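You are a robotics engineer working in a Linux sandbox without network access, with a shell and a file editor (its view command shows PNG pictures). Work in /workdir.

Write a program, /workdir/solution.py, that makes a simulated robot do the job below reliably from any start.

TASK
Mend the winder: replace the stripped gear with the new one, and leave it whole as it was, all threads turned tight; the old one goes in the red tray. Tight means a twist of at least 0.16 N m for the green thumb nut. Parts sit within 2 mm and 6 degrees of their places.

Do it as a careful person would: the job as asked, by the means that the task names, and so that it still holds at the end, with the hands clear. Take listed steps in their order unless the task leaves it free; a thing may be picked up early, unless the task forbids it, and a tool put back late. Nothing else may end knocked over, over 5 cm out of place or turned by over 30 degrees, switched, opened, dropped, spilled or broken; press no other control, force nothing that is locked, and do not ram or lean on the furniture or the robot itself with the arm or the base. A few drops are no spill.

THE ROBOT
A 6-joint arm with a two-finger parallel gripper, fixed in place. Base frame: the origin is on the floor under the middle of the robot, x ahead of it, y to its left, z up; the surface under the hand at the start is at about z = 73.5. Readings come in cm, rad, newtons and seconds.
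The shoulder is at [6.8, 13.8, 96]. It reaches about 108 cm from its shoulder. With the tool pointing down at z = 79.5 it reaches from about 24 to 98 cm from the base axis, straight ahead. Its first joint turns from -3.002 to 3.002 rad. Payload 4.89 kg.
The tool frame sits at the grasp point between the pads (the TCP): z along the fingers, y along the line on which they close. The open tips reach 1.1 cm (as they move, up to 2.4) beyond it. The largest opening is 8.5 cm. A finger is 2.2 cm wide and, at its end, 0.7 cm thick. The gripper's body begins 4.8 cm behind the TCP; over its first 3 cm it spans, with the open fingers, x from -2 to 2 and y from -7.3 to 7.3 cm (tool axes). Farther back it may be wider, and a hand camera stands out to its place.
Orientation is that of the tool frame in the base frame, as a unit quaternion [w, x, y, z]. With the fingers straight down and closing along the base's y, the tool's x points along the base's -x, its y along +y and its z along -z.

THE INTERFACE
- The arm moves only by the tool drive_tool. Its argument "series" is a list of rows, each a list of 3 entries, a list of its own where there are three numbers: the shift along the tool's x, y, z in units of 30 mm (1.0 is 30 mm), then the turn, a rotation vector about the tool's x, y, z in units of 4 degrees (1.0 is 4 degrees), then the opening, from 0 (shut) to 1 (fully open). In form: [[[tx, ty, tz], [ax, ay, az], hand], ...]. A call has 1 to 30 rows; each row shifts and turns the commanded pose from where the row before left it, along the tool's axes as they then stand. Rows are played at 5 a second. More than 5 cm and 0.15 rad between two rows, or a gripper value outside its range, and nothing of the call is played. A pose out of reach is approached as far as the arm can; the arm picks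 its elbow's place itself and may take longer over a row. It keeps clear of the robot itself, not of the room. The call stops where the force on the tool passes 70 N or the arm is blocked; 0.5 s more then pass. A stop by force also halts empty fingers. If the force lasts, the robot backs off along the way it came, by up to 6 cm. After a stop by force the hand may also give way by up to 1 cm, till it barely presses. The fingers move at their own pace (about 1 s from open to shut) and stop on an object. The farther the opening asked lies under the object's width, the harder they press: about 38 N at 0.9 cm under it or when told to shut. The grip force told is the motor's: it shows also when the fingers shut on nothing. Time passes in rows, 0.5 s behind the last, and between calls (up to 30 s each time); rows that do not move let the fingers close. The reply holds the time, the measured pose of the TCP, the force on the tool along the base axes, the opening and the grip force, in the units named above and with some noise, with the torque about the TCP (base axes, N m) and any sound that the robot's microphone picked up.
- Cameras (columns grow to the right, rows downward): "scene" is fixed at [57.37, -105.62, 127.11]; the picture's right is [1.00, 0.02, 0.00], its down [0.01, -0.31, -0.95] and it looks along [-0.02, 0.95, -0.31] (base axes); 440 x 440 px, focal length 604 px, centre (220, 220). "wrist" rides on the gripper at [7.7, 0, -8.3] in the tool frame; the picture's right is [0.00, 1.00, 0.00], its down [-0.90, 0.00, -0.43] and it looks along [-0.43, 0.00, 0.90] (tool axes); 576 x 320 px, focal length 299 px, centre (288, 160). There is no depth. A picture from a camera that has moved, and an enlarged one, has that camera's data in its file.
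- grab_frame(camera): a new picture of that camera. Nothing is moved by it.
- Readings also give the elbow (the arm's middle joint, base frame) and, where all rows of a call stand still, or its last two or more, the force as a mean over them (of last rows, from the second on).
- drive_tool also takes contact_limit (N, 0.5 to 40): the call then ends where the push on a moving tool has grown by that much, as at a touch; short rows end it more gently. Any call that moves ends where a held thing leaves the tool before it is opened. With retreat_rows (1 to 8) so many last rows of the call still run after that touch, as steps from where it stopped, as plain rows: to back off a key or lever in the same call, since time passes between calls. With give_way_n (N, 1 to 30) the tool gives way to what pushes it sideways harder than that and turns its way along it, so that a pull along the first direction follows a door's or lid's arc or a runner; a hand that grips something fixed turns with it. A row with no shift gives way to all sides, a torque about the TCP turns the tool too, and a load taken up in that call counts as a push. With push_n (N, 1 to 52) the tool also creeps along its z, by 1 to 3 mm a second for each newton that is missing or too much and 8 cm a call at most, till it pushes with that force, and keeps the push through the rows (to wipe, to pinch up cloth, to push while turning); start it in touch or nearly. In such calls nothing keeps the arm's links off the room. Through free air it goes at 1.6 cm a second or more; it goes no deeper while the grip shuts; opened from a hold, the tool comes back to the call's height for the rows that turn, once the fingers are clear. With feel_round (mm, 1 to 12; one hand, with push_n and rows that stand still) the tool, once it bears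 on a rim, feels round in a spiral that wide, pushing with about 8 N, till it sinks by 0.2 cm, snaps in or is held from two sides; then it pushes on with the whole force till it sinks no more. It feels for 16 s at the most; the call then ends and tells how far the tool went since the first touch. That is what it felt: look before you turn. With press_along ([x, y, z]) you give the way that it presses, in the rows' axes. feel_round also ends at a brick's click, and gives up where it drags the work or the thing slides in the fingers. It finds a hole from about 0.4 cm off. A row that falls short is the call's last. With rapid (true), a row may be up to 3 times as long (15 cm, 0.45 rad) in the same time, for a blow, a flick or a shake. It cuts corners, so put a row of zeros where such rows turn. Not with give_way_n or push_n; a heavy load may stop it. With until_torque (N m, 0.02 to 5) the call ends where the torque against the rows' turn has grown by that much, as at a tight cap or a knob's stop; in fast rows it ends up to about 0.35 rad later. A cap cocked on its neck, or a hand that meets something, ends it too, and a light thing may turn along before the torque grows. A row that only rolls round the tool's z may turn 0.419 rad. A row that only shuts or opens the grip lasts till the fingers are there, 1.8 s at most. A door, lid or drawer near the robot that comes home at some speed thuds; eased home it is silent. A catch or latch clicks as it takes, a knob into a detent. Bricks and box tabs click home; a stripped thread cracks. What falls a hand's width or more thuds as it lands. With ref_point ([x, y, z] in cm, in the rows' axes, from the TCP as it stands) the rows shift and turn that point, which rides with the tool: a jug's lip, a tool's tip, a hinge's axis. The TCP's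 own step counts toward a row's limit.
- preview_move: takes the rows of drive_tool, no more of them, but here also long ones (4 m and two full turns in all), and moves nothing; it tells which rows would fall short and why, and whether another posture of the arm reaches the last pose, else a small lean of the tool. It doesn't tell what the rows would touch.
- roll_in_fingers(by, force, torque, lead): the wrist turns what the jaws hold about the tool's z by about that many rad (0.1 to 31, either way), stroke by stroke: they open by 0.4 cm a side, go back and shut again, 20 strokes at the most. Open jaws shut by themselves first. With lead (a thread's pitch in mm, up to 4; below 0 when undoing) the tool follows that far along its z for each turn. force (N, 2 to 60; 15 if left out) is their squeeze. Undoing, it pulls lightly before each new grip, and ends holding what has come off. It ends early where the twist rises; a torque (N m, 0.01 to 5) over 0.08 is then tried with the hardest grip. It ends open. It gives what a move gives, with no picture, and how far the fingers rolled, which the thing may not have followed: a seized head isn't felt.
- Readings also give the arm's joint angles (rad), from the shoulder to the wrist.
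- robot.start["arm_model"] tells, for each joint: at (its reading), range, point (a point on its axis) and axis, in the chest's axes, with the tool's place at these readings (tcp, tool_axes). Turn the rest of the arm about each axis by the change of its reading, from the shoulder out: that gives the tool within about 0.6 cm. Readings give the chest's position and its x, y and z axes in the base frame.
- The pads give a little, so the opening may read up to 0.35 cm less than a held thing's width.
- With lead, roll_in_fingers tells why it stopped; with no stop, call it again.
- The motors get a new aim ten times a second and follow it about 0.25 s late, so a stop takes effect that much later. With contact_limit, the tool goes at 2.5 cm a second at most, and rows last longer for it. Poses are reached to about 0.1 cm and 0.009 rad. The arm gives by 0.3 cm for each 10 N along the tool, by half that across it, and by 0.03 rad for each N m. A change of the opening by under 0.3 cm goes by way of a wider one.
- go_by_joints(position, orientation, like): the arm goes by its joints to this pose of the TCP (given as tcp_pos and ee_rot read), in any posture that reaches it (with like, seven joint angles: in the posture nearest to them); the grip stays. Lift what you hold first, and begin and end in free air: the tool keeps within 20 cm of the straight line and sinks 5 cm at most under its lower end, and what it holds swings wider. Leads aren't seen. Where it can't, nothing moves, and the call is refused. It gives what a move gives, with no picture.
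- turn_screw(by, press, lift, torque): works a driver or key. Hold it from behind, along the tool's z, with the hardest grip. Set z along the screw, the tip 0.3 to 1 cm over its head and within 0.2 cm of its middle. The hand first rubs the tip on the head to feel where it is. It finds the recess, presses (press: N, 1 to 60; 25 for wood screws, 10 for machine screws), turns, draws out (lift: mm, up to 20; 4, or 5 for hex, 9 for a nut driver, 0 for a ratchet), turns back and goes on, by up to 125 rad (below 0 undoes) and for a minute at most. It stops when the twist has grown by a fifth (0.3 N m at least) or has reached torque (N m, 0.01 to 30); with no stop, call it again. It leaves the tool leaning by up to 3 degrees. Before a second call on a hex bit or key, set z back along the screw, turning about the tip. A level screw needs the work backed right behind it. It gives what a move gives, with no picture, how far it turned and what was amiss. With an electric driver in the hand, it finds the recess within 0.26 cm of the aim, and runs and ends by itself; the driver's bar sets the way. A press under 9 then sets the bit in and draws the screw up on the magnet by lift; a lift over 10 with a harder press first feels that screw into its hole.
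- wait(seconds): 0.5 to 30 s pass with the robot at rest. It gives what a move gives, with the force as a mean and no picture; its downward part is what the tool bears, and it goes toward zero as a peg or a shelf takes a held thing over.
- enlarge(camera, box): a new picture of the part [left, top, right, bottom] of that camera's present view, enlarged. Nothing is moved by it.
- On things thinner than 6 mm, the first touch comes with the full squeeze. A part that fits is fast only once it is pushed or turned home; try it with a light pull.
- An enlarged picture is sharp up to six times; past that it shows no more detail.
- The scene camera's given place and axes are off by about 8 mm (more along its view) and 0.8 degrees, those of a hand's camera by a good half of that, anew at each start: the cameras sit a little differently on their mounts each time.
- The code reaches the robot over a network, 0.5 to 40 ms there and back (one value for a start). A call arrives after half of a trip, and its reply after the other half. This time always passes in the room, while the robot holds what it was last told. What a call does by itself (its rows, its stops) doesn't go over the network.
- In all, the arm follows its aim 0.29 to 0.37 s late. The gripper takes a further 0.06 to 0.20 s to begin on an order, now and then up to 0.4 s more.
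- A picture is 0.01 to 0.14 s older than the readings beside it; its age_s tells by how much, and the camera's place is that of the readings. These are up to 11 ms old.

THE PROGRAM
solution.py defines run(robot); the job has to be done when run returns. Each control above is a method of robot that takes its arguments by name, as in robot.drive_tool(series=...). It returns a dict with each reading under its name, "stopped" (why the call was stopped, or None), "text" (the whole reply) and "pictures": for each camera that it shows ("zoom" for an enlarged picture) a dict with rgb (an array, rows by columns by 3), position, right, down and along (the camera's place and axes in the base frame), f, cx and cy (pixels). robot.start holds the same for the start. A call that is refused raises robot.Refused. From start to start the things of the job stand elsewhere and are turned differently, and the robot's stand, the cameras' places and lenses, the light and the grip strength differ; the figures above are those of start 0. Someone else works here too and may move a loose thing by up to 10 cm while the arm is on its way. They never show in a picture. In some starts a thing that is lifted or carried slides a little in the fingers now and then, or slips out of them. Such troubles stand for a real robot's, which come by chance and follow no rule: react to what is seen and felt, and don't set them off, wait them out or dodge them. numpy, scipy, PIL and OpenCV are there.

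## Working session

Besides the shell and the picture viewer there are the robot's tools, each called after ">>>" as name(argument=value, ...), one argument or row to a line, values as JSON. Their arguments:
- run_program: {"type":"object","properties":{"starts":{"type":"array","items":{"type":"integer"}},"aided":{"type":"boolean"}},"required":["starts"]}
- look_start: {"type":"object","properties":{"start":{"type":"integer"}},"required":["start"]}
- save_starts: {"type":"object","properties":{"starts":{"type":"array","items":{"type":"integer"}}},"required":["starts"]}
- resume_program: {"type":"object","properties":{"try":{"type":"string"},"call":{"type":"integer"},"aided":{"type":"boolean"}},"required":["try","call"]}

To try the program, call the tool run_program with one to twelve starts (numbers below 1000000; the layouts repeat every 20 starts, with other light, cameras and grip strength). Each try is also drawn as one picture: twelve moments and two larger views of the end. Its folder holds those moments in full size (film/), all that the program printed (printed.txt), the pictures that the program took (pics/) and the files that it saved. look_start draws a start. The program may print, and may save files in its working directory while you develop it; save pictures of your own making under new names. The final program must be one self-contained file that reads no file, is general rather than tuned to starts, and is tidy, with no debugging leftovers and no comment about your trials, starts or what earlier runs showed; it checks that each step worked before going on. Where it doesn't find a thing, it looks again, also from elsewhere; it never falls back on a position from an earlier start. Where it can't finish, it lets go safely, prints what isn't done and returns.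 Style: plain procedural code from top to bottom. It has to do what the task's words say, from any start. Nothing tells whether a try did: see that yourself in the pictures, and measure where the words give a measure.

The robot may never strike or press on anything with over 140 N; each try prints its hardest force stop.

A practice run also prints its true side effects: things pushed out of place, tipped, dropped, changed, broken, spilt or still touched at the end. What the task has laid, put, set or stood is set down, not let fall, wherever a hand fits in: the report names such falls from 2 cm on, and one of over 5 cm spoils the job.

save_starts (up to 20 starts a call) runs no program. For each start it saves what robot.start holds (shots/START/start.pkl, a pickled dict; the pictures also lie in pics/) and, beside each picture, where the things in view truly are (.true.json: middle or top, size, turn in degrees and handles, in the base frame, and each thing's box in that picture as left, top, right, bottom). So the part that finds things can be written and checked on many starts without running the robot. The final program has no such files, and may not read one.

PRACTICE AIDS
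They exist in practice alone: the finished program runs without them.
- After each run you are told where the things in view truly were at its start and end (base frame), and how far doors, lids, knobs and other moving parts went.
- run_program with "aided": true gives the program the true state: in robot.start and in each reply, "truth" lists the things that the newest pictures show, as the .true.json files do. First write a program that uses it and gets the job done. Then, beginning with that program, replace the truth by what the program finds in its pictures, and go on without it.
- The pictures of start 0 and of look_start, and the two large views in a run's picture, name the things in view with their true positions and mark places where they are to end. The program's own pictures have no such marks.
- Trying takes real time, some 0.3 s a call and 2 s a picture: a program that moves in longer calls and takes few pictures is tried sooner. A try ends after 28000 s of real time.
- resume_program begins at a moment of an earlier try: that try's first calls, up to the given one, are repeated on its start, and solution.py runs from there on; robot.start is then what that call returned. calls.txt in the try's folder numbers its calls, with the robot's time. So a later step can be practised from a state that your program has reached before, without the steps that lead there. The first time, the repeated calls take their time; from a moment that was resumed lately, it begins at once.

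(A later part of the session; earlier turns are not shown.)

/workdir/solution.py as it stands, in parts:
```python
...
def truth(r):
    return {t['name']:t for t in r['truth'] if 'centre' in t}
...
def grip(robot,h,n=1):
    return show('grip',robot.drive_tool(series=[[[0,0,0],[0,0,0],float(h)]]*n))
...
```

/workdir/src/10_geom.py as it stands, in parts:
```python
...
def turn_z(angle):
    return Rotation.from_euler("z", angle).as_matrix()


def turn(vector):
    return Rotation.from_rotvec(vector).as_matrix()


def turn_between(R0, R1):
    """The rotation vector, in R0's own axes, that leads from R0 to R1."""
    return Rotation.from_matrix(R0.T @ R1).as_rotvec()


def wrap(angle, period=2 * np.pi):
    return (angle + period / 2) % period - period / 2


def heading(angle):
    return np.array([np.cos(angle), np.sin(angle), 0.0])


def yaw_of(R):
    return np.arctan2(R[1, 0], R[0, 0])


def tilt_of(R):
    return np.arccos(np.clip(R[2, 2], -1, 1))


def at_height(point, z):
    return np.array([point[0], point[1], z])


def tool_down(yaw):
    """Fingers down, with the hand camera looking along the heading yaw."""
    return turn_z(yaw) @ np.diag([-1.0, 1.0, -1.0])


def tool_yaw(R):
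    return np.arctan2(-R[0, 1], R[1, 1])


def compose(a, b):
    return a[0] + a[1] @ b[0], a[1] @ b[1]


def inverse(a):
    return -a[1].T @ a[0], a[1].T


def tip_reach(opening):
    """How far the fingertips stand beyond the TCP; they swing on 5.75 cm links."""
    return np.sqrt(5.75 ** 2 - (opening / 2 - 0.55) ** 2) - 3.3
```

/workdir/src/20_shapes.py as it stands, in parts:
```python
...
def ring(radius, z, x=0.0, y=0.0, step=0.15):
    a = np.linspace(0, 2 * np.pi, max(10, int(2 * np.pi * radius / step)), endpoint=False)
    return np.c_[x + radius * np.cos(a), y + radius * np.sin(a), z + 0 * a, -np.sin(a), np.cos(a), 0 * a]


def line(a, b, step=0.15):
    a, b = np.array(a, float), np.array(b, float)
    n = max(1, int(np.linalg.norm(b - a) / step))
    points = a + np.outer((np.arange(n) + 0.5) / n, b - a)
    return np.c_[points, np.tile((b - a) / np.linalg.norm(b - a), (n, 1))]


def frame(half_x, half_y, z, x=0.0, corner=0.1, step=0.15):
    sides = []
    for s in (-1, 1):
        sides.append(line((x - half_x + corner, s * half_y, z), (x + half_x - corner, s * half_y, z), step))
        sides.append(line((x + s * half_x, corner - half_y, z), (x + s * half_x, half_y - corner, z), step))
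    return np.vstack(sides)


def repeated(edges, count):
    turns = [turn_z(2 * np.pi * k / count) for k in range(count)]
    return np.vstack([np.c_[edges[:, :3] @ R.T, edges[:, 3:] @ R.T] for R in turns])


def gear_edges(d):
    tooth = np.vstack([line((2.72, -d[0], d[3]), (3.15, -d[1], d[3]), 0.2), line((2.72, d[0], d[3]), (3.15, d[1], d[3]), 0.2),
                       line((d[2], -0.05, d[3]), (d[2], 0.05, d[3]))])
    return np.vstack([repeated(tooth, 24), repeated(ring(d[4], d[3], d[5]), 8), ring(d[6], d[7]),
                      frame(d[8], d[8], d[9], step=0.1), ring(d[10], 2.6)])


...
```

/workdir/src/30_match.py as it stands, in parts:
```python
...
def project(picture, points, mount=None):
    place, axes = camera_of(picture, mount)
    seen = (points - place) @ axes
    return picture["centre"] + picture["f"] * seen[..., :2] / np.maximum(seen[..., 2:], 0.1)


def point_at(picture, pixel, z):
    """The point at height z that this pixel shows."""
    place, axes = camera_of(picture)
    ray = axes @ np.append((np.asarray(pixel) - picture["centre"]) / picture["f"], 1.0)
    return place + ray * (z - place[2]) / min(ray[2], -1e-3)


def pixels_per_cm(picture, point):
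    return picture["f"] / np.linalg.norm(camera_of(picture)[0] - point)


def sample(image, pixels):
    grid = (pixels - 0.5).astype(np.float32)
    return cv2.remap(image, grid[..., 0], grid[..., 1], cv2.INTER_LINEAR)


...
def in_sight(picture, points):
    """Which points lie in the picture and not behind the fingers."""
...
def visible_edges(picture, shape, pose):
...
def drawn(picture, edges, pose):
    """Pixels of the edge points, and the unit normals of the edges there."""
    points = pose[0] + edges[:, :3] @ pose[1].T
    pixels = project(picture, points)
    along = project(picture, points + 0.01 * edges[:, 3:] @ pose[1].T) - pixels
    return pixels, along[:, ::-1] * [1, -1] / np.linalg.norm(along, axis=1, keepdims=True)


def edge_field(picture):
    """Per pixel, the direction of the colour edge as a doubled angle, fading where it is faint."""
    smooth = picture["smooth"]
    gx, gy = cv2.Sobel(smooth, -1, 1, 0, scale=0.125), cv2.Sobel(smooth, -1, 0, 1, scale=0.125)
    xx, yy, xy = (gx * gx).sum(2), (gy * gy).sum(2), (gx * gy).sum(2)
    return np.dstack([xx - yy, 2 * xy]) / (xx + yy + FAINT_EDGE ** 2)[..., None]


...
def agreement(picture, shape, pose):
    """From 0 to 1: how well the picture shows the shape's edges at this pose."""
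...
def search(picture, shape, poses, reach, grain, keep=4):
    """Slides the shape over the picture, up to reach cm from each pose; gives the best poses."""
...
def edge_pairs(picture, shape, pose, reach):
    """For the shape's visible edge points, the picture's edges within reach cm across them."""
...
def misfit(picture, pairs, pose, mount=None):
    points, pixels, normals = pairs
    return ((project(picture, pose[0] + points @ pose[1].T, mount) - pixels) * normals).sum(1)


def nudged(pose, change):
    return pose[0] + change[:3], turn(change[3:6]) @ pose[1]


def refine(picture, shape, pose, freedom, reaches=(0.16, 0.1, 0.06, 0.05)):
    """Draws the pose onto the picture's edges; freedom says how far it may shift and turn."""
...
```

View /workdir/v/a.png

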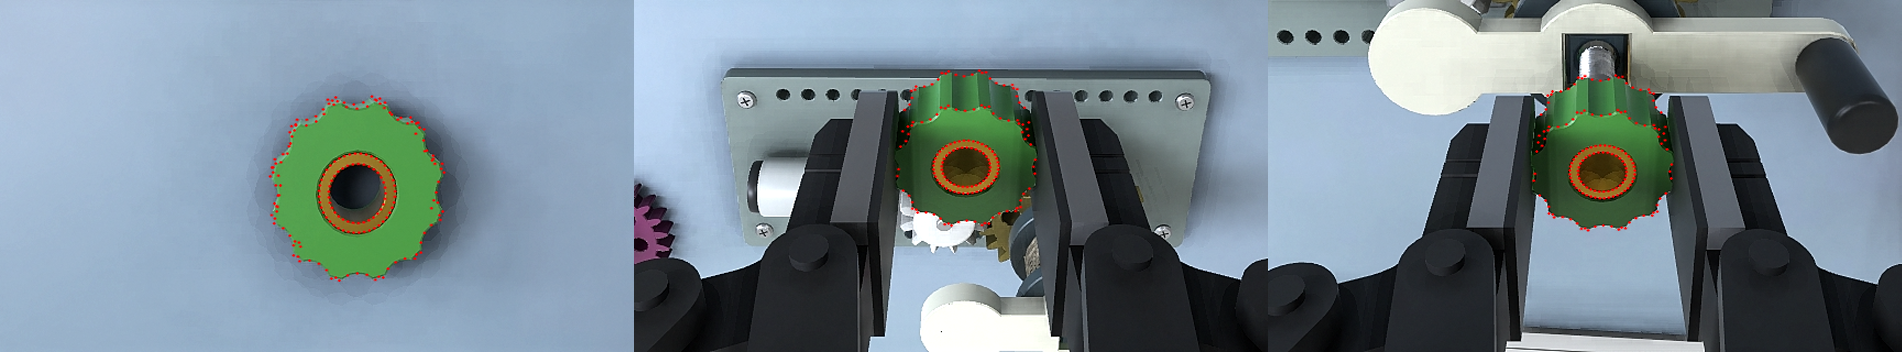

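```bash
cd /workdir; cp src/20_shapes.py old_shapes.py; cat > src/00_head.py <<'EOF'
"""Mends the string winder.

The hand camera finds the winder and is calibrated on the holes in its base plate. The thumb nut,
the crank and the drum are taken off the post and set on the table, and the stripped gear goes in
the red tray. Then the new gear, the drum, the crank and the nut go on, and the nut is tightened.
Each part is looked at just before it is gripped, in the fingers, and again where it was put.

Lengths are in cm and angles in rad. A pose is a pair of a place and a matrix of axes.
"""
from types import SimpleNamespace

import cv2
import numpy as np
from scipy.optimize import least_squares
from scipy.spatial.transform import Rotation

UP = np.array([0.0, 0.0, 1.0])
FULL_OPENING = 8.5
CAMERA_PLACE = np.array([7.7, 0.0, -8.24])
CAMERA_AXES = np.array([[0.0, -0.90283, -0.43], [1.0, 0.0, 0.0], [0.0, -0.43, 0.90283]])
CAMERA_FOCUS, CAMERA_CENTRE = 299.0, np.array([288.0, 160.0])
FAINT_EDGE = 3.0

TABLE_ABOUT = 73.5
POST_TIP = 10.5
CLEAR_HEIGHT = 16.0
SURVEY_HEIGHT = 39.0
PITCH_MM = 1.25
NUT_TORQUE = 0.25

now = SimpleNamespace()


class Trouble(Exception):
    """The job cannot go on."""


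EOF
python3 - <<'EOF'
s=open('/workdir/old_shapes.py').read()
s=s[:s.index('def gear_edges')]+'''def gear_edges():
    tooth = np.vstack([line((2.72, -0.184, 0.8), (3.15, -0.094, 0.8), 0.2),
                       line((2.72, 0.184, 0.8), (3.15, 0.094, 0.8), 0.2),
                       line((3.187, -0.05, 0.8), (3.187, 0.05, 0.8))])
    return np.vstack([repeated(tooth, 24), repeated(ring(0.382, 0.8, 1.889), 8), ring(1.234, 1.98),
                      frame(0.685, 0.685, 2.5, step=0.08), ring(0.53, 2.6)])


def drum_edges():
    return np.vstack([ring(2.09, z) for z in (0.03, 0.76, 2.88, 3.35)]
                     + [frame(0.7, 0.7, z, step=0.06) for z in (3.4, 3.9)] + [ring(0.54, 4.0, step=0.1)])


def crank_edges():
    edges = [frame(0.76, 0.76, 0.79, step=0.08)]
    for z in (0.03, 0.79):
        boss, weight = ring(1.487, z), ring(1.385, z, 3.79)
        edges += [boss[abs(boss[:, 1]) > 0.9], weight[(abs(weight[:, 1]) > 0.9) | (weight[:, 0] > 4)]]
        for y in (-0.797, 0.797):
            edges += [line((-5.0, y, z), (-1.4, y, z)), line((1.4, y, z), (2.55, y, z))]
    return np.vstack(edges)


def nut_edges():
    a = np.radians([-28, 0, 28])
    edges = [ring(0.57, 1.5, step=0.08), ring(0.425, 1.5, step=0.08)]
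    for z in (0.36, 1.5):
        flute = np.c_[1.6 - 0.42 * np.cos(a), 0.42 * np.sin(a), z + 0 * a, np.sin(a), np.cos(a), 0 * a]
        rib = np.r_[1.285 * heading(np.pi / 12) + z * UP, heading(7 * np.pi / 12)]
        edges.append(repeated(np.vstack([flute, rib]), 12))
    return np.vstack(edges)


def plate_edges():
    holes = [ring(0.272, 0.7, x, y) for x in range(-4, 12) for y in (-3.6, 3.6)]
    return np.vstack(holes + [frame(9.83, 4.37, 0.7, 3.645, 0.5, 0.25)])


# For a part: width is where the fingers hold it, tips how high over its foot they end, seat how
# high over the table its foot sits on the winder, and period the turn after which it looks the same.
NUT = dict(name="thumb nut", colour="green", edges=nut_edges(), height=1.5, radius=1.3,
           solids=[(0, 0, 1.17, 0, 0.3, 1.44)],
           width=2.6, tips=0.3, seat=9.3, period=np.pi / 6)
CRANK = dict(name="crank", colour="cream", edges=crank_edges(), height=0.8, radius=6.0,
             solids=[(0, 0, 1.46, 0, 0, 0.74), (3.79, 0, 1.36, 0, 0, 0.74), (-1, 0, 4.5, 0.77, 0, 0.74),
                     (-5.2, 0, 0.75, 0, 0, 3.4)],
             width=3.0, tips=0.17, seat=8.4, period=2 * np.pi)
DRUM = dict(name="drum", colour="slate", edges=drum_edges(), height=4.0, radius=2.1,
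            solids=[(0, 0, 2.06, 0, 0, 0.72), (0, 0, 1.55, 0, 0, 3), (0, 0, 2.06, 0, 2.7, 3.31),
                    (0, 0, 0.68, 0.68, 0, 3.86)],
            width=4.2, tips=0.25, seat=5.0, period=np.pi / 2)
NEW_GEAR = dict(name="new gear", colour="purple", edges=gear_edges(), height=2.6, radius=3.2,
                solids=[(0, 0, 1.2, 0, 0, 1.93), (0, 0, 0.66, 0.66, 0, 2.45)],
                width=2.46, tips=1.0, seat=3.0, period=np.pi / 2)
OLD_GEAR = dict(NEW_GEAR, name="stripped gear", colour="olive")
PLATE = dict(name="winder", edges=plate_edges(), height=1.4,
             solids=[(0, 0, 3.2, 0, 3, 3.8), (0, 0, 2.1, 0, 3, 8.4), (0, 0, 1.4, 0, 8, 10.8),
                     (-0.4, 0, 5.6, 1.2, 8.4, 9.2), (8, 0, 5.2, 1.6, 0.7, 3.8)])
TRAY = dict(name="red tray", colour="red", edges=frame(6.45, 5.45, 2.8, corner=1.2), height=5.6, radius=8.5,
            solids=[], period=np.pi)


'''
open('/workdir/src/20_shapes.py','w').write(s)
EOF
cat > src/40_arm.py <<'EOF'
# ---------------------------------------------------------------- moving the arm

def tool():
    w, x, y, z = now.reply["ee_rot"]
    return np.array(now.reply["tcp_pos"], float), Rotation.from_quat([x, y, z, w]).as_matrix()


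def row(shift=(0, 0, 0), rotation=(0, 0, 0)):
    return [(np.asarray(shift) / 3.0).tolist(), (np.degrees(rotation) / 4.0).tolist(), now.hand]


def drive(rows, **options):
    """Plays the rows; tells whether they ran to their end."""
    for first in range(0, len(rows), 30):
        now.reply = now.robot.drive_tool(series=rows[first:first + 30], **options)
        if now.reply["stopped"]:
            return False
    return True


def turn_to(goal):
    """The turn about the vertical to the goal, the way round that the last joint allows."""
    place, axes = tool()
    swing = wrap(np.arctan2(goal[0][1], goal[0][0]) - np.arctan2(place[1], place[0]))
    wrist = now.reply["joint angles"][-1] + swing
    return wrist - wrap(wrist - (tool_yaw(goal[1]) - tool_yaw(axes)))


def move(goal, step=3.0, **options):
    """Goes straight to the pose, by step cm a row, and comes to rest there."""
    place, axes = tool()
    yaw = turn_to(goal)
    lean = turn_between(turn_z(yaw) @ axes, goal[1])
    n = int(max(np.linalg.norm(goal[0] - place) / step, (abs(yaw) + np.linalg.norm(lean)) / 0.14)) + 1
    way = [turn_z(yaw * k / n) @ axes @ turn(lean * k / n) for k in range(n + 1)]
    rows = [row(a.T @ (goal[0] - place) / n, turn_between(a, b)) for a, b in zip(way, way[1:])]
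    return drive(rows + [row(), row()], **options)


def settle(goal, within=0.05):
    """Goes to the pose and corrects what the joints' friction leaves over."""
    for _ in range(7):
        if np.linalg.norm(tool()[0] - goal[0]) < within and np.linalg.norm(turn_between(tool()[1], goal[1])) < 0.009:
            return
        move(goal, 2.0)


def go_to_height(z, step=2.0, **options):
    place, axes = tool()
    return move((at_height(place, z), axes), step, **options)


def travel(goal, step=3.0):
    """Goes to the pose by a way that leads over the winder and all loose parts."""
    z = max(tool()[0][2], goal[0][2], now.table + CLEAR_HEIGHT)
    if tool()[0][2] < z - 1:
        go_to_height(min(z, max(now.table + CLEAR_HEIGHT, tool()[0][2])) if z < goal[0][2] + 0.01 else z, step)
    arrived = move((at_height(goal[0], max(goal[0][2], now.table + CLEAR_HEIGHT)), goal[1]), step)
    if arrived and goal[0][2] < now.table + CLEAR_HEIGHT:
        arrived = move(goal, min(step, 1.5), contact_limit=12)
    return arrived


def set_opening(opening):
    now.hand = float(np.clip(opening / FULL_OPENING, 0, 1))
    if abs(now.reply["opening"] - opening) > 0.15:
        drive([row()])
        drive([row(), row()])


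def in_reach(goal):
    """Whether the arm gets to the pose with a little to spare."""
    place, axes = tool()
    farther = goal[0] + 2.0 * heading(np.arctan2(goal[0][1], goal[0][0]))
    yaw = turn_to(goal)
    turned = turn_z(yaw) @ axes
    rows = [row(rotation=axes.T @ UP * yaw), row(turned.T @ (farther - place), turn_between(turned, goal[1]))]
    return "would fall short" not in now.robot.preview_move(series=rows)["text"]


EOF
cat > src/50_look.py <<'EOF'
# ---------------------------------------------------------------- looking

def take_picture(point=None, radius=None):
    """A picture from the hand camera: all of its view, or enlarged around a point."""
    if point is None:
        shot = now.robot.grab_frame(camera="wrist")["pictures"]["wrist"]
    else:
        view = dict(tool=tool(), f=CAMERA_FOCUS, centre=CAMERA_CENTRE)
        half = np.clip(radius * pixels_per_cm(view, point), 27, 160) * np.array([1.8, 1.0])
        middle = np.clip(project(view, point), half, 2 * CAMERA_CENTRE - half)
        box = [int(round(v)) for v in np.r_[middle - half, middle + half]]
        shot = now.robot.enlarge(camera="wrist", box=box)["pictures"]["zoom"]
    axes = Rotation.from_matrix(np.c_[shot["right"], shot["down"], shot["along"]] @ CAMERA_AXES.T).as_matrix()
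    picture = dict(rgb=shot["rgb"], f=shot["f"], centre=np.array([shot["cx"], shot["cy"]]),
                   tool=(tool()[0], axes), opening=now.reply["opening"],
                   smooth=cv2.GaussianBlur(shot["rgb"].astype(np.float32), (0, 0), 0.9))
    picture["field"] = edge_field(picture)
    return picture


def look_from(point, yaw, height, back, lean=0.0):
    """Puts the camera height cm over the table and back cm short of the point, or as near as it gets."""
    axes = tool_down(yaw) @ turn([0, -lean, 0])
    place = at_height(point, now.table + height) - back * heading(yaw) - axes @ CAMERA_PLACE
    for _ in range(20):
        if in_reach((place, axes)):
            break
        distance = np.linalg.norm(place[:2])
        place[:2] *= 1 + (2.5 if distance < 55 else -2.5) / distance
    travel((place, axes))


def coloured(rgb, colour):
    """Which pixels have this colour, once the light's tint is taken out."""
    r, g, b = np.moveaxis((rgb + 4.0) * now.balance, -1, 0)
    if colour == "green":
        return (g > 1.25 * r) & (g > 1.3 * b)
    if colour == "purple":
        return (r > 1.3 * g) & (b > 1.15 * g)
    if colour == "red":
        return (r > 1.7 * g) & (r > 1.7 * b) & (b < 1.25 * g)
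    if colour == "olive":
        return (r > 1.45 * b) & (g > 1.3 * b) & (r > 0.98 * g) & (r < 1.45 * g)
    if colour == "cream":
        return (r > 0.98 * b) & (r < 1.1 * g) & (g < 1.3 * b) & (g > 0.85 * np.median(g))
    return (b > 1.1 * r) & (g < 0.68 * np.median(g))


def spots_of(picture, colour, z, areas):
    """Points at height z under the patches of this colour whose area (cm2) lies within the range."""
    mask = cv2.morphologyEx(coloured(picture["smooth"], colour).astype(np.uint8), cv2.MORPH_CLOSE, np.ones((3, 3)))
    count, _, stats, centres = cv2.connectedComponentsWithStats(mask)
    spots = []
    for k in range(1, count):
        spot = point_at(picture, centres[k] + 0.5, z)
        if areas[0] < stats[k, cv2.CC_STAT_AREA] / pixels_per_cm(picture, spot) ** 2 < areas[1]:
            spots.append(spot)
    return spots


def upright_poses(shape, place, step):
    period = shape.get("period", 2 * np.pi)
    return [(place, turn_z(a)) for a in np.linspace(0, period, int(period / step) + 1, endpoint=False)]


def best_fit(picture, shape, poses, reach, grain, freedom):
    """The best pose within reach of those given, and its agreement with the picture."""
    fits = [refine(picture, shape, pose, freedom, (max(1.5 * grain, 0.14), 0.1, 0.06, 0.05))
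            for pose in search(picture, shape, poses, reach, grain)]
    return max(((pose, agreement(picture, shape, pose)) for pose in fits), key=lambda fit: fit[1],
               default=(poses[0], 0.0))


def shows_colour(picture, shape, pose):
    """Whether a fair part of the shape's edges lie at its own colour."""
    edges = visible_edges(picture, shape, pose)
    if len(edges) < 25:
        return False
    mask = cv2.dilate(coloured(picture["smooth"], shape["colour"]).astype(np.uint8), np.ones((7, 7)))
    return sample(mask, drawn(picture, edges, pose)[0][None]).mean() > 0.4


EOF
cat > src/60_winder.py <<'EOF'
# ---------------------------------------------------------------- the winder and the table

ON_TABLE = (0.3, 0.3, 1e-4, 1e-5, 1e-5, 0.1)


def find_winder():
    """The rough pose of the base plate, with its origin on the table under the post."""
    set_opening(FULL_OPENING)
    go_to_height(max(tool()[0][2], now.table + SURVEY_HEIGHT))
    for distance, bearing in ((54, 0), (54, -0.6), (54, 0.6), (42, 0), (72, 0), (54, -1.2), (54, 1.2)):
        move((at_height(distance * heading(bearing), now.table + SURVEY_HEIGHT), tool_down(bearing)))
        whole = take_picture()
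        spots = spots_of(whole, "green", now.table + POST_TIP, (1.5, 16))
        for spot in sorted(spots, key=lambda spot: np.linalg.norm(spot[:2]))[:5]:
            foot = at_height(spot, now.table)
            picture = take_picture(foot, 14)
            pose, score = best_fit(picture, PLATE, upright_poses(PLATE, foot, 0.035), 1.6, 0.2,
                                   (0.5, 0.5, 0.3, 0.004, 0.004, 0.1))
            if score > 0.35:
                return pose[0], turn_z(yaw_of(pose[1]))
    raise Trouble("the winder was not found")


def calibrate(plate):
    """Fits the camera's mount and the plate's pose to views of the plate from all round."""
    middle = plate[0] + 3.6 * plate[1][:, 0]
    pictures, pairs = [], []
    for yaw, lean in ((0, 0), (-1.3, 0), (-2.5, 0), (-1.2, -0.3), (0, 0.25), (0.8, 0)):
        look_from(middle, now.front + yaw, 25, 25 * np.tan(0.3 + lean), lean)
        picture = take_picture(middle, 11)
        pose, score = best_fit(picture, PLATE, [nudged(plate, np.r_[np.zeros(5), a]) for a in (-0.02, 0, 0.02)],
                               1.8, 0.1, (0.5, 0.5, 0.5, 0.01, 0.01, 0.05))
        if score > 0.4:
            pictures.append(picture)
            pairs.append(edge_pairs(picture, PLATE, pose, 0.08))
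    if len(pictures) < 4:
        raise Trouble("the winder's base plate could not be measured")

    def pose_of(x):
        return nudged(plate, np.r_[x[6:9], 0, 0, x[9]])

    def errors(x):
        return np.concatenate([0.15 * misfit(picture, pair, pose_of(x), x[:6]) for picture, pair in zip(pictures, pairs)]
                              + [x[:3] / 5, x[3:6] / 0.1])

    x = np.r_[now.mount, np.zeros(4)]
    for _ in range(2):
        x = least_squares(errors, x, loss="soft_l1", f_scale=0.1, x_scale="jac").x
        now.mount = x[:6]
        pairs = [edge_pairs(picture, PLATE, pose_of(x), 0.08) for picture in pictures]
    if np.median([agreement(picture, PLATE, pose_of(x)) for picture in pictures]) < 0.35:
        raise Trouble("the views of the winder's base plate do not agree")
    return pose_of(x)


def by_winder(along, across):
    """A point on the table, from the post: to the robot's right, and away from the robot."""
    return now.post + along * heading(now.front - np.pi / 2) + across * heading(now.front)


def survey():
    """A picture of the winder and the table round it."""
    look_from(now.post, now.front, SURVEY_HEIGHT + 7, 21)
    return take_picture()


def learn_table_colour(picture):
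    """Balances the colours so that the table round the base plate has its usual tint."""
    around = np.array([by_winder(3 + 14 * np.cos(a), 8 * np.sin(a)) for a in np.linspace(0, 2 * np.pi, 60)])
    colour = np.median(sample(picture["smooth"], project(picture, around)[None])[0], axis=0) + 4
    now.balance = np.array([0.88, 1.0, 1.11]) * colour[1] / colour


def free_spots(part, yaw):
    """Bare places on the table for this part, between the winder and the robot; the handiest first."""
    picture = survey()
    grain = 0.5
    along, across = np.meshgrid(np.arange(-32, 32, grain), np.arange(-26, 8, grain))
    points = by_winder(along[..., None], across[..., None])
    logs = np.log((sample(picture["smooth"], project(picture, points)) + 4) * now.balance / [0.88, 1.0, 1.11])
    steps = cv2.morphologyEx(logs.mean(2), cv2.MORPH_GRADIENT, np.ones((3, 3)))
    bare = in_sight(picture, points) & (np.ptp(logs, axis=2) < 0.16) & (steps < 0.14)
    bare &= logs.mean(2) > np.median(logs.mean(2)[bare]) - 0.45
    room = cv2.distanceTransform(np.pad(bare, 1).astype(np.uint8), cv2.DIST_L2, 5)[1:-1, 1:-1] * grain
    if part is CRANK:
        ends = np.array([np.sin(now.front - yaw), np.cos(now.front - yaw)]) * 4.5 / grain
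        grid = np.dstack(np.indices(room.shape)[::-1]) + 0.5
        room = np.minimum.reduce([room, sample(room, grid + ends), sample(room, grid - ends)])
    else:
        room = room - max(part["radius"] - 2.0, 0)
    distance = np.hypot(along, across)
    cost = distance + 4 * np.maximum(6.0 - room, 0)
    cost[(room < 3.5) | (distance < 11.5) | (across > -1) | (np.linalg.norm(points[..., :2], axis=2) < 38)] = np.inf
    spots = []
    while np.isfinite(cost).any() and len(spots) < 3:
        spots.append(points[np.unravel_index(cost.argmin(), cost.shape)])
        cost[np.linalg.norm(points - spots[-1], axis=2) < 7] = np.inf
    if not spots:
        raise Trouble(f"there is no room on the table for the {part['name']}")
    return spots


def fit_on_table(shape, spot, reach):
    """The pose of the shape standing near the spot, from an enlarged picture; None if it is not there."""
    foot = at_height(spot, now.table)
    picture = take_picture(foot + UP * shape["height"] / 2, 0.8 * shape["radius"] + reach + 0.8)
    grain = 0.1 if shape["radius"] < 4 else 0.2
    pose, score = best_fit(picture, shape, upright_poses(shape, foot, 1.2 * grain / shape["radius"]), reach, grain, ON_TABLE)
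    return pose if score > 0.4 and shows_colour(picture, shape, pose) else None


def find_on_table(shape):
    """Looks for the thing where it was last seen, then farther and farther round the winder."""
    last = now.places.get(shape["name"])
    views = [] if last is None else [(last[0], 0, 33, 12)]
    views += [(by_winder(along, across), yaw, SURVEY_HEIGHT + 7, 21) for along, across, yaw in (
        (0, 0, 0), (20, -6, -0.5), (-15, -6, 0.3), (5, -14, 0), (25, 0, -1.2))]
    near = now.post if last is None else last[0]
    area = np.pi * shape["radius"] ** 2 if shape is not CRANK else 22.0
    for point, yaw, height, back in views:
        look_from(point, now.front + yaw, height, back)
        spots = spots_of(take_picture(), shape["colour"], now.table + shape["height"] / 2, (0.2 * area, 2.6 * area))
        for spot in sorted(spots, key=lambda spot: np.linalg.norm((spot - near)[:2]))[:4]:
            pose = fit_on_table(shape, spot, 1.0 + 0.25 * shape["radius"])
            if pose is not None:
                now.places[shape["name"]] = pose
                return pose
    raise Trouble(f"the {shape['name']} was not found")


EOF
cat > src/70_parts.py <<'EOF'
# ---------------------------------------------------------------- handling the parts

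def seat_of(part):
    return now.post + part["seat"] * UP, turn_z(now.key)


def fit_on_post(part, picture=None):
    """The part's pose on the post, measured, and its agreement with the picture."""
    seat = seat_of(part)
    if picture is None:
        look_from(now.post, now.front, 25, 10)
        picture = take_picture(seat[0] + UP * part["height"] / 2, 0.7 * part["radius"] + 1.5)
    poses = upright_poses(part, seat[0], 0.1 / part["radius"])
    pose, score = best_fit(picture, part, poses, 0.9, 0.08, (0.02, 0.02, 0.3, 0.01, 0.01, 0.1))
    return pose, score if shows_colour(picture, part, pose) else 0.0


def holding(part):
    return abs(now.reply["opening"] - part["width"]) < 0.4 and now.reply["finger_force"] > 8


def held_pose():
    return compose(tool(), now.grip)


def tool_for(pose):
    """The tool's pose that brings the held part to this pose."""
    return compose(pose, inverse(now.grip))


def grasp_of(part, pose, lean=0.0):
    """The tool's pose for gripping the part, with the camera on the side of the robot."""
    yaw = now.front
    if part is CRANK:
        yaw = now.front - np.pi / 4 + wrap(yaw_of(pose[1]) - now.front + np.pi / 4, np.pi)
    if lean:
        yaw = np.arctan2(pose[0][1], pose[0][0])
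    axes = tool_down(yaw) @ turn([0, -lean, 0])
    tips = pose[0] + UP * (part["tips"] + 0.6 * np.sin(lean))
    return tips - axes @ [0.5 if lean else 0.0, 0, tip_reach(part["width"])], axes


def close_on(part, pose, grasp):
    """Lowers the open fingers round the part and shuts them; tells whether they hold it."""
    if not move((grasp[0] + 0.15 * UP, grasp[1]), 0.4, contact_limit=6):
        return False
    settle(grasp)
    set_opening(part["width"] - 1.2)
    place, axes = compose(inverse(tool()), pose)
    now.grip = place * [1, 0, 1], axes
    now.held = part
    return holding(part)


def let_go():
    """Opens the fingers a little and rises clear."""
    set_opening(now.reply["opening"] + 1.6)
    now.held = None
    go_to_height(max(tool()[0][2] + 2, now.table + CLEAR_HEIGHT), 1.5)


def look_at_held(part):
    """Measures how the part sits in the fingers; tells whether it is there and well held."""
    if not holding(part):
        return False
    pose = held_pose()
    picture = take_picture(pose[0] + UP * part["height"] / 2, 0.6 * part["radius"] + 2.0)
    axes = picture["tool"][1]
    pose = compose(picture["tool"], now.grip)
    loose = (0.15, 0.15, 0.15, 0.03, 0.03, 0.1)
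    fit, score = best_fit(picture, part, [pose], 0.15, 0.05, loose)
    if score < 0.5:
        pivot = picture["tool"][0] + axes[:, 2] * 1.5
        poses = []
        for pitch in np.arange(-0.24, 0.25, 0.06):
            for yaw in np.arange(-0.12, 0.13, 0.06):
                for drop in (0, 0.4, 0.8):
                    R = turn(axes[:, 1] * pitch) @ turn(pose[1][:, 2] * yaw)
                    poses.append((pivot + R @ (pose[0] - pivot) - drop * UP, R @ pose[1]))
        fit, score = max((fit, score), best_fit(picture, part, poses, 0.8, 0.08, loose), key=lambda entry: entry[1])
    if score < 0.35:
        return False
    now.grip = compose(inverse(picture["tool"]), fit)
    return True


def lift(part):
    """Raises the held part until it is clear of the post's tip; tells whether it came along."""
    rise = now.table + POST_TIP + 1.5 - held_pose()[0][2]
    go_to_height(tool()[0][2] + rise, 0.5, contact_limit=20)
    return holding(part) and held_pose()[0][2] > now.table + POST_TIP + 0.7


def pick_from_table(part):
    """Finds the part, grips it and lifts it; tells whether that worked."""
    set_opening(FULL_OPENING)
    pose = find_on_table(part)
    lean = next((a for a in (0, 0.25, 0.35, 0.45, 0.55, 0.65) if in_reach(grasp_of(part, pose, a))), None)
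    if lean is None:
        raise Trouble(f"the {part['name']} is out of reach")
    set_opening(part["width"] + 2.0)
    hover = (part["height"] - part["tips"] + 1.2) * UP
    grasp = grasp_of(part, pose, lean)
    if not travel((grasp[0] + hover, grasp[1])):
        return False
    picture = take_picture(pose[0] + UP * part["height"] / 2, 0.6 * part["radius"] + 2.0)
    poses = [nudged(pose, np.r_[np.zeros(5), a]) for a in (-0.06, -0.03, 0, 0.03, 0.06)]
    pose, score = best_fit(picture, part, poses, 0.5, 0.06, ON_TABLE)
    if score < 0.4:
        return False
    now.places[part["name"]] = pose
    grasp = grasp_of(part, pose, lean)
    settle((grasp[0] + hover, grasp[1]), 0.12)
    if not (close_on(part, pose, grasp) and lift(part)):
        let_go()
        return False
    if lean:
        set_aside(part)
    return not lean


def pick_from_post(part):
    """Grips the part on the post and draws it off; tells whether that worked."""
    pose = seat_of(part)
    grasp = grasp_of(part, pose)
    set_opening(part["width"] + 2.0)
    above = at_height(grasp[0], now.table + POST_TIP + 4.0), grasp[1]
    travel(above)
    settle(above, 0.12)
    if close_on(part, pose, grasp) and lift(part):
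        return True
    let_go()
    return False


def set_down(part, pose):
    """Carries the held part over the pose and lowers it till it stands; tells whether it did so there."""
    goal = tool_for(pose)
    travel((goal[0] + 1.0 * UP, goal[1]), 2.0)
    if holding(part) and tool()[0][2] < goal[0][2] + 1.4:
        move((goal[0] - 0.6 * UP, goal[1]), 0.08, contact_limit=4)
    if holding(part) and held_pose()[0][2] > pose[0][2] + 1.0:
        return False
    now.places[part["name"]] = held_pose()[0], pose[1]
    let_go()
    return True


def set_aside(part, spots=None):
    """Stands the held part on a free place of the table."""
    for spot in spots or free_spots(part, now.key):
        yaw = yaw_of(held_pose()[1]) + (0 if part is CRANK else now.front - tool_yaw(tool()[1]))
        if set_down(part, (spot, turn_z(yaw))):
            return
    raise Trouble(f"the {part['name']} could not be set down")


def bring_over_post(part, yaw):
    """Holds the part upright just over the post's tip; tells whether it is still well held."""
    pose = now.post + (POST_TIP + 0.8) * UP, turn_z(yaw)
    move(tool_for((pose[0] + 0.7 * UP, pose[1])), 2.0)
    for _ in range(4):
        before = now.grip
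        if not look_at_held(part):
            return False
        moved = np.linalg.norm(before[0] - now.grip[0]) + 2 * np.linalg.norm(turn_between(before[1], now.grip[1]))
        settle(tool_for(pose), 0.04)
        if moved < 0.12:
            break
    return True


def slide_onto_post(part):
    """Lowers the held part down the post to its seat; tells whether it got there."""
    seat = seat_of(part)
    yaw = yaw_of(held_pose()[1])
    yaw += wrap(now.key - yaw, part["period"])
    if not bring_over_post(part, yaw):
        return False
    for height, step in ((POST_TIP - 0.8, 0.08), (part["seat"] + 1.2, 0.3), (part["seat"] - 0.3, 0.08)):
        if not move(tool_for((now.post + height * UP, turn_z(yaw))), step, contact_limit=8):
            break
    return holding(part) and held_pose()[0][2] < seat[0][2] + 0.2


def unscrew_nut():
    pose = seat_of(NUT)
    grasp = grasp_of(NUT, pose)
    set_opening(NUT["width"] + 1.6)
    travel((grasp[0] + 3 * UP, grasp[1]))
    settle((grasp[0] + 3 * UP, grasp[1]), 0.12)
    if not close_on(NUT, pose, grasp):
        raise Trouble("the thumb nut could not be gripped")
    for _ in range(8):
        now.reply = now.robot.roll_in_fingers(by=-31, force=30, lead=-PITCH_MM)
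        if holding(NUT):
            return
    raise Trouble("the thumb nut did not come off")


def screw_on_nut():
    if not bring_over_post(NUT, yaw_of(held_pose()[1])):
        return False
    move(tool_for((now.post + (POST_TIP - 0.5) * UP, turn_z(yaw_of(held_pose()[1])))), 0.08, contact_limit=4)
    drive([row()] * 6, push_n=4)
    for _ in range(6):
        now.reply = now.robot.roll_in_fingers(by=31, force=20, torque=NUT_TORQUE, lead=PITCH_MM)
        if now.reply["stopped"]:
            break
    let_go()
    return True


EOF
cat > src/90_run.py <<'EOF'
# ---------------------------------------------------------------- the job

def run(robot):
    now.__dict__.update(robot=robot, reply=robot.start, hand=1.0, held=None, mount=np.zeros(6),
                        balance=np.ones(3), table=TABLE_ABOUT, places={})
    plate = find_winder()
    now.front = wrap(yaw_of(plate[1]) + np.pi / 2 - np.arctan2(plate[0][1], plate[0][0]), np.pi) + np.arctan2(plate[0][1], plate[0][0])
    plate = calibrate(plate)
    now.post, now.table, now.key = plate[0], plate[0][2], yaw_of(plate[1])
    learn_table_colour(survey())
    fit_on_post(CRANK)
    spots = free_spots(NUT, now.key)
    unscrew_nut()
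    go_to_height(tool()[0][2] + 2, 0.5)
    move((tool()[0], tool_down(now.front)))
    set_aside(NUT, spots)
    for part in (CRANK, DRUM):
        spots = free_spots(part, now.key)
        assert pick_from_post(part)
        look_at_held(part)
        set_aside(part, spots)
    set_opening(FULL_OPENING)
    tray = find_on_table(TRAY)
    assert pick_from_post(OLD_GEAR)
    look_at_held(OLD_GEAR)
    set_down(OLD_GEAR, (tray[0] + 0.4 * UP, turn_z(now.key)))
    for part in (NEW_GEAR, DRUM, CRANK):
        for _ in range(4):
            if pick_from_table(part):
                break
        assert slide_onto_post(part)
        let_go()
        fit_on_post(part)
    for _ in range(4):
        if pick_from_table(NUT):
            break
    assert screw_on_nut()
    fit_on_post(NUT)
EOF
cat > debug.py <<'EOF'


# ================= development logging
import pickle as _pk, time as _time
from PIL import Image as _Im
np.set_printoptions(precision=2, suppress=True, linewidth=200)
_D = SimpleNamespace(n=0, depth=0, truth={})
def _fmt(v):
    if isinstance(v, dict): return v.get('name', 'pic')
    if isinstance(v, tuple) and len(v) == 2 and isinstance(v[1], np.ndarray) and v[1].shape == (3, 3):
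        return '<%s y%.1f t%.1f>' % (np.round(v[0], 2), np.degrees(yaw_of(v[1])), np.degrees(min(tilt_of(v[1]), np.pi - tilt_of(v[1]))))
    if isinstance(v, (tuple, list)): return '(' + ' '.join(_fmt(x) for x in v[:4]) + ')'
    if isinstance(v, float): return '%.2f' % v
    return str(v)
def _log(*a): print('  ' * _D.depth + ' '.join(str(x) for x in a))
def _trace(name):
    f = globals()[name]
    def g(*a, **k):
        _log('>', name, _fmt(a), 't=%s call=%d' % (now.reply['clock'], _D.calls)); _D.depth += 1
        try: r = f(*a, **k)
        finally: _D.depth -= 1
        _log('<', name, _fmt(r)); return r
    globals()[name] = g
_TN = {'thumb nut': 'green thumb nut', 'crank': 'hand crank', 'drum': 'string drum'}
_bf = best_fit
def best_fit(picture, shape, poses, *a, **k):
    t = _time.time(); r = _bf(picture, shape, poses, *a, **k); _D.n += 1
    tr = _D.truth.get(_TN.get(shape['name'], shape['name']))
    _log('fit%03d' % _D.n, shape['name'], _fmt(r[0]), 'score %.2f' % r[1], '%.1fs' % (_time.time() - t),
         'TRUE %s foot %s y%s t%s' % (tr['centre'][:2], tr['foot_top_z'][0], tr['yaw'], tr['tilt']) if tr else '')
    _pk.dump(dict(picture={q: v for q, v in picture.items() if q not in ('smooth', 'field')}, name=shape['name'], poses=poses, a=a, k=k,
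                  result=r, mount=now.mount, balance=now.balance, truth=tr), open('fit%03d.pkl' % _D.n, 'wb'))
    return r
class _Spy:
    def __init__(s, r): s.r = r; s.start = r.start; s.Refused = r.Refused
    def __getattr__(s, name):
        def call(**k):
            r = getattr(s.r, name)(**k); _D.calls += 1
            if name in ('grab_frame', 'enlarge'): _D.truth = {t['name']: t for t in r.get('truth', []) if 'centre' in t}
            if 'tcp_pos' in r:
                extra = [l for l in r['text'].split('\n') if l.split(':')[0] not in ('clock', 'tcp_pos', 'ee_rot', 'wrist_force', 'wrist_torque', 'opening', 'finger_force', 'joint angles', 'elbow', 'chest position', 'chest axes', "joints allow a turn about the tool's z of", 'mean force')]
                opts = {q: v for q, v in k.items() if q != 'series'}
                if extra or opts or np.linalg.norm(r['wrist_force']) > 4:
                    _log('#%d' % _D.calls, name, opts, r['tcp_pos'], 'F', r.get('mean force', r['wrist_force']), 'T', r['wrist_torque'], 'open', r['opening'], r['finger_force'], [e[:110] for e in extra])
            return r
        return call
for _n in TRACE:
    if _n in globals(): _trace(_n)
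_run = run
def run(robot):
    _D.calls = 0; t = _time.time()
    try: _run(_Spy(robot))
    finally:
        print('mount', now.mount[:3], np.degrees(now.mount[3:]), 'post', getattr(now, 'post', None), 'real s', round(_time.time() - t))
EOF
cat > build.sh <<'EOF'
#!/bin/bash
cd /workdir; cat src/*.py > clean.py
if [ "$1" = clean ]; then cp clean.py solution.py; else
( cat clean.py; echo; echo "TRACE='find_winder calibrate free_spots find_on_table pick_from_table pick_from_post set_down close_on look_at_held slide_onto_post unscrew_nut screw_on_nut fit_on_post bring_over_post lift take_off put_on recover tighten_nut work_home put_in_tray stand_up'.split()"; cat debug.py; [ -n "$1" ] && cat "$1" ) > solution.py; fi
python3 -c "import runpy; runpy.run_path('solution.py')"
EOF
chmod +x build.sh; ./build.sh
```

```text
(no output)
```

>>> run_program(
  starts=[0],
  aided=true,
)

```text
start 0: the program crashed; ended at 489 s after 172 calls; force stops 0; side effects: tw gear is still touched; picture: runs/008_start0/film.png
truly, at the start (base frame, cm): new gear middle [73.4, -8.7, 74.8], turned -101.0 degrees; string drum middle [56.4, 2.7, 80.5], turned -45.0 degrees; hand crank middle [56.1, 3.0, 83.6], turned -45.0 degrees; green thumb nut middle [56.4, 2.7, 83.5], turned -45.0 degrees; stripped gear middle [56.4, 2.7, 77.8], turned -45.0 degrees; red tray top [47.9, 25.3, 73.9], turned -45.0 degrees; red tray middle [47.9, 25.3, 74.9], turned -45.0 degrees; winder leaflet middle [73.6, 26.3, 86.8], turned -49.0 degrees
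truly, at the end (base frame, cm): new gear middle [56.4, 2.6, 83.9], turned -135.0 degrees; string drum middle [45.2, 10.7, 75.5], turned -45.0 degrees; hand crank middle [57.0, -14.0, 75.2], turned -45.0 degrees; green thumb nut middle [48.3, -5.3, 74.2], turned -44.0 degrees; stripped gear middle [48.1, 25.2, 75.2], turned -45.0 degrees; red tray top [47.9, 25.3, 73.9], turned -45.0 degrees; red tray middle [47.9, 25.3, 74.9], turned -45.0 degrees; winder leaflet middle [73.6, 26.3, 86.8], turned -49.0 degrees
imit': 12} [48.12, 25.35, 78.35] F [-0.33, -0.13, -0.17] T [-0.02, 0.02, 0.0] open 2.46 37.9 []
  #140 drive_tool {'contact_limit': 4} [48.1, 25.25, 77.33] F [-0.8, 0.2, 0.8] T [-0.02, -0.02, 0.03] open 2.46 37.7 ['stopped in row 16: the force on the tool changed by as much as was asked; the commanded pose now lies on the r']
< set_down True
> pick_from_table (new gear) t=438.9 call=143
  > find_on_table (new gear) t=441.3 call=145
    fit013 new gear <[73.36 -8.89 73.57] y78.6 t0.0> score 0.81 1.1s TRUE [73.4, -8.7] foot 73.5 y-101.0 t0
  < find_on_table <[73.36 -8.89 73.57] y78.6 t0.0>
  #155 drive_tool {'contact_limit': 12} [73.09, -9.18, 79.98] F [-0.14, -0.14, -0.28] T [-0.01, -0.02, 0.0] open 4.53 0.0 []
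  fit014 new gear <[73.42 -8.78 73.57] y78.6 t0.0> score 0.77 0.4s TRUE [73.4, -8.7] foot 73.5 y-101.0 t0
  > close_on (new gear <[73.42 -8.78 73.57] y78.6 t0.0> <[73.42 -8.78 76.98] y-135.0 t0.0>) t=459.9 call=157
    #158 drive_tool {'contact_limit': 6} [73.38, -8.78, 77.0] F [-0.02, -0.11, -0.16] T [-0.02, 0.0, -0.01] open 4.53 0.1 []
  < close_on True
  > lift (new gear) t=464.8 call=160
    #161 drive_tool {'contact_limit': 20} [73.55, -8.78, 89.05] F [-0.08, 0.01, -0.18] T [-0.03, -0.02, 0.0] open 2.48 38.1 []
  < lift True
< pick_from_table True
> slide_onto_post (new gear) t=470.6 call=161
  > bring_over_post (new gear 0.78) t=470.6 call=161
    > look_at_held (new gear) t=473.9 call=162
      fit015 new gear <[56.21  2.68 85.64] y45.1 t1.1> score 0.59 0.1s TRUE [56.3, 2.7] foot 85.5 y-135.0 t0
    < look_at_held True
  < bring_over_post True
  #171 drive_tool {'contact_limit': 8} [56.27, 2.57, 86.57] F [0.52, 0.35, -0.02] T [0.03, -0.04, 0.0] open 2.48 38.1 []
  #172 drive_tool {'contact_limit': 8} [56.33, 2.57, 86.1] F [-0.1, 0.4, 0.6] T [0.01, 0.01, 0.0] open 2.48 37.7 ['stopped in row 4: the force on the tool changed by as much as was asked; the commanded pose now lies on the ro']
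< slide_onto_post False
mount [ 0.15 -0.18 -0.62] [0.03 0.49 0.3 ] post [56.45  2.68 73.57] real s 500
Traceback (most recent call last):
  File "solution.py", line 937, in run
    try: _run(_Spy(robot))
         ~~~~^^^^^^^^^^^^^
  File "solution.py", line 876, in run
    assert slide_onto_post(part)
           ~~~~~~~~~~~~~~~^^^^^^
AssertionError
```

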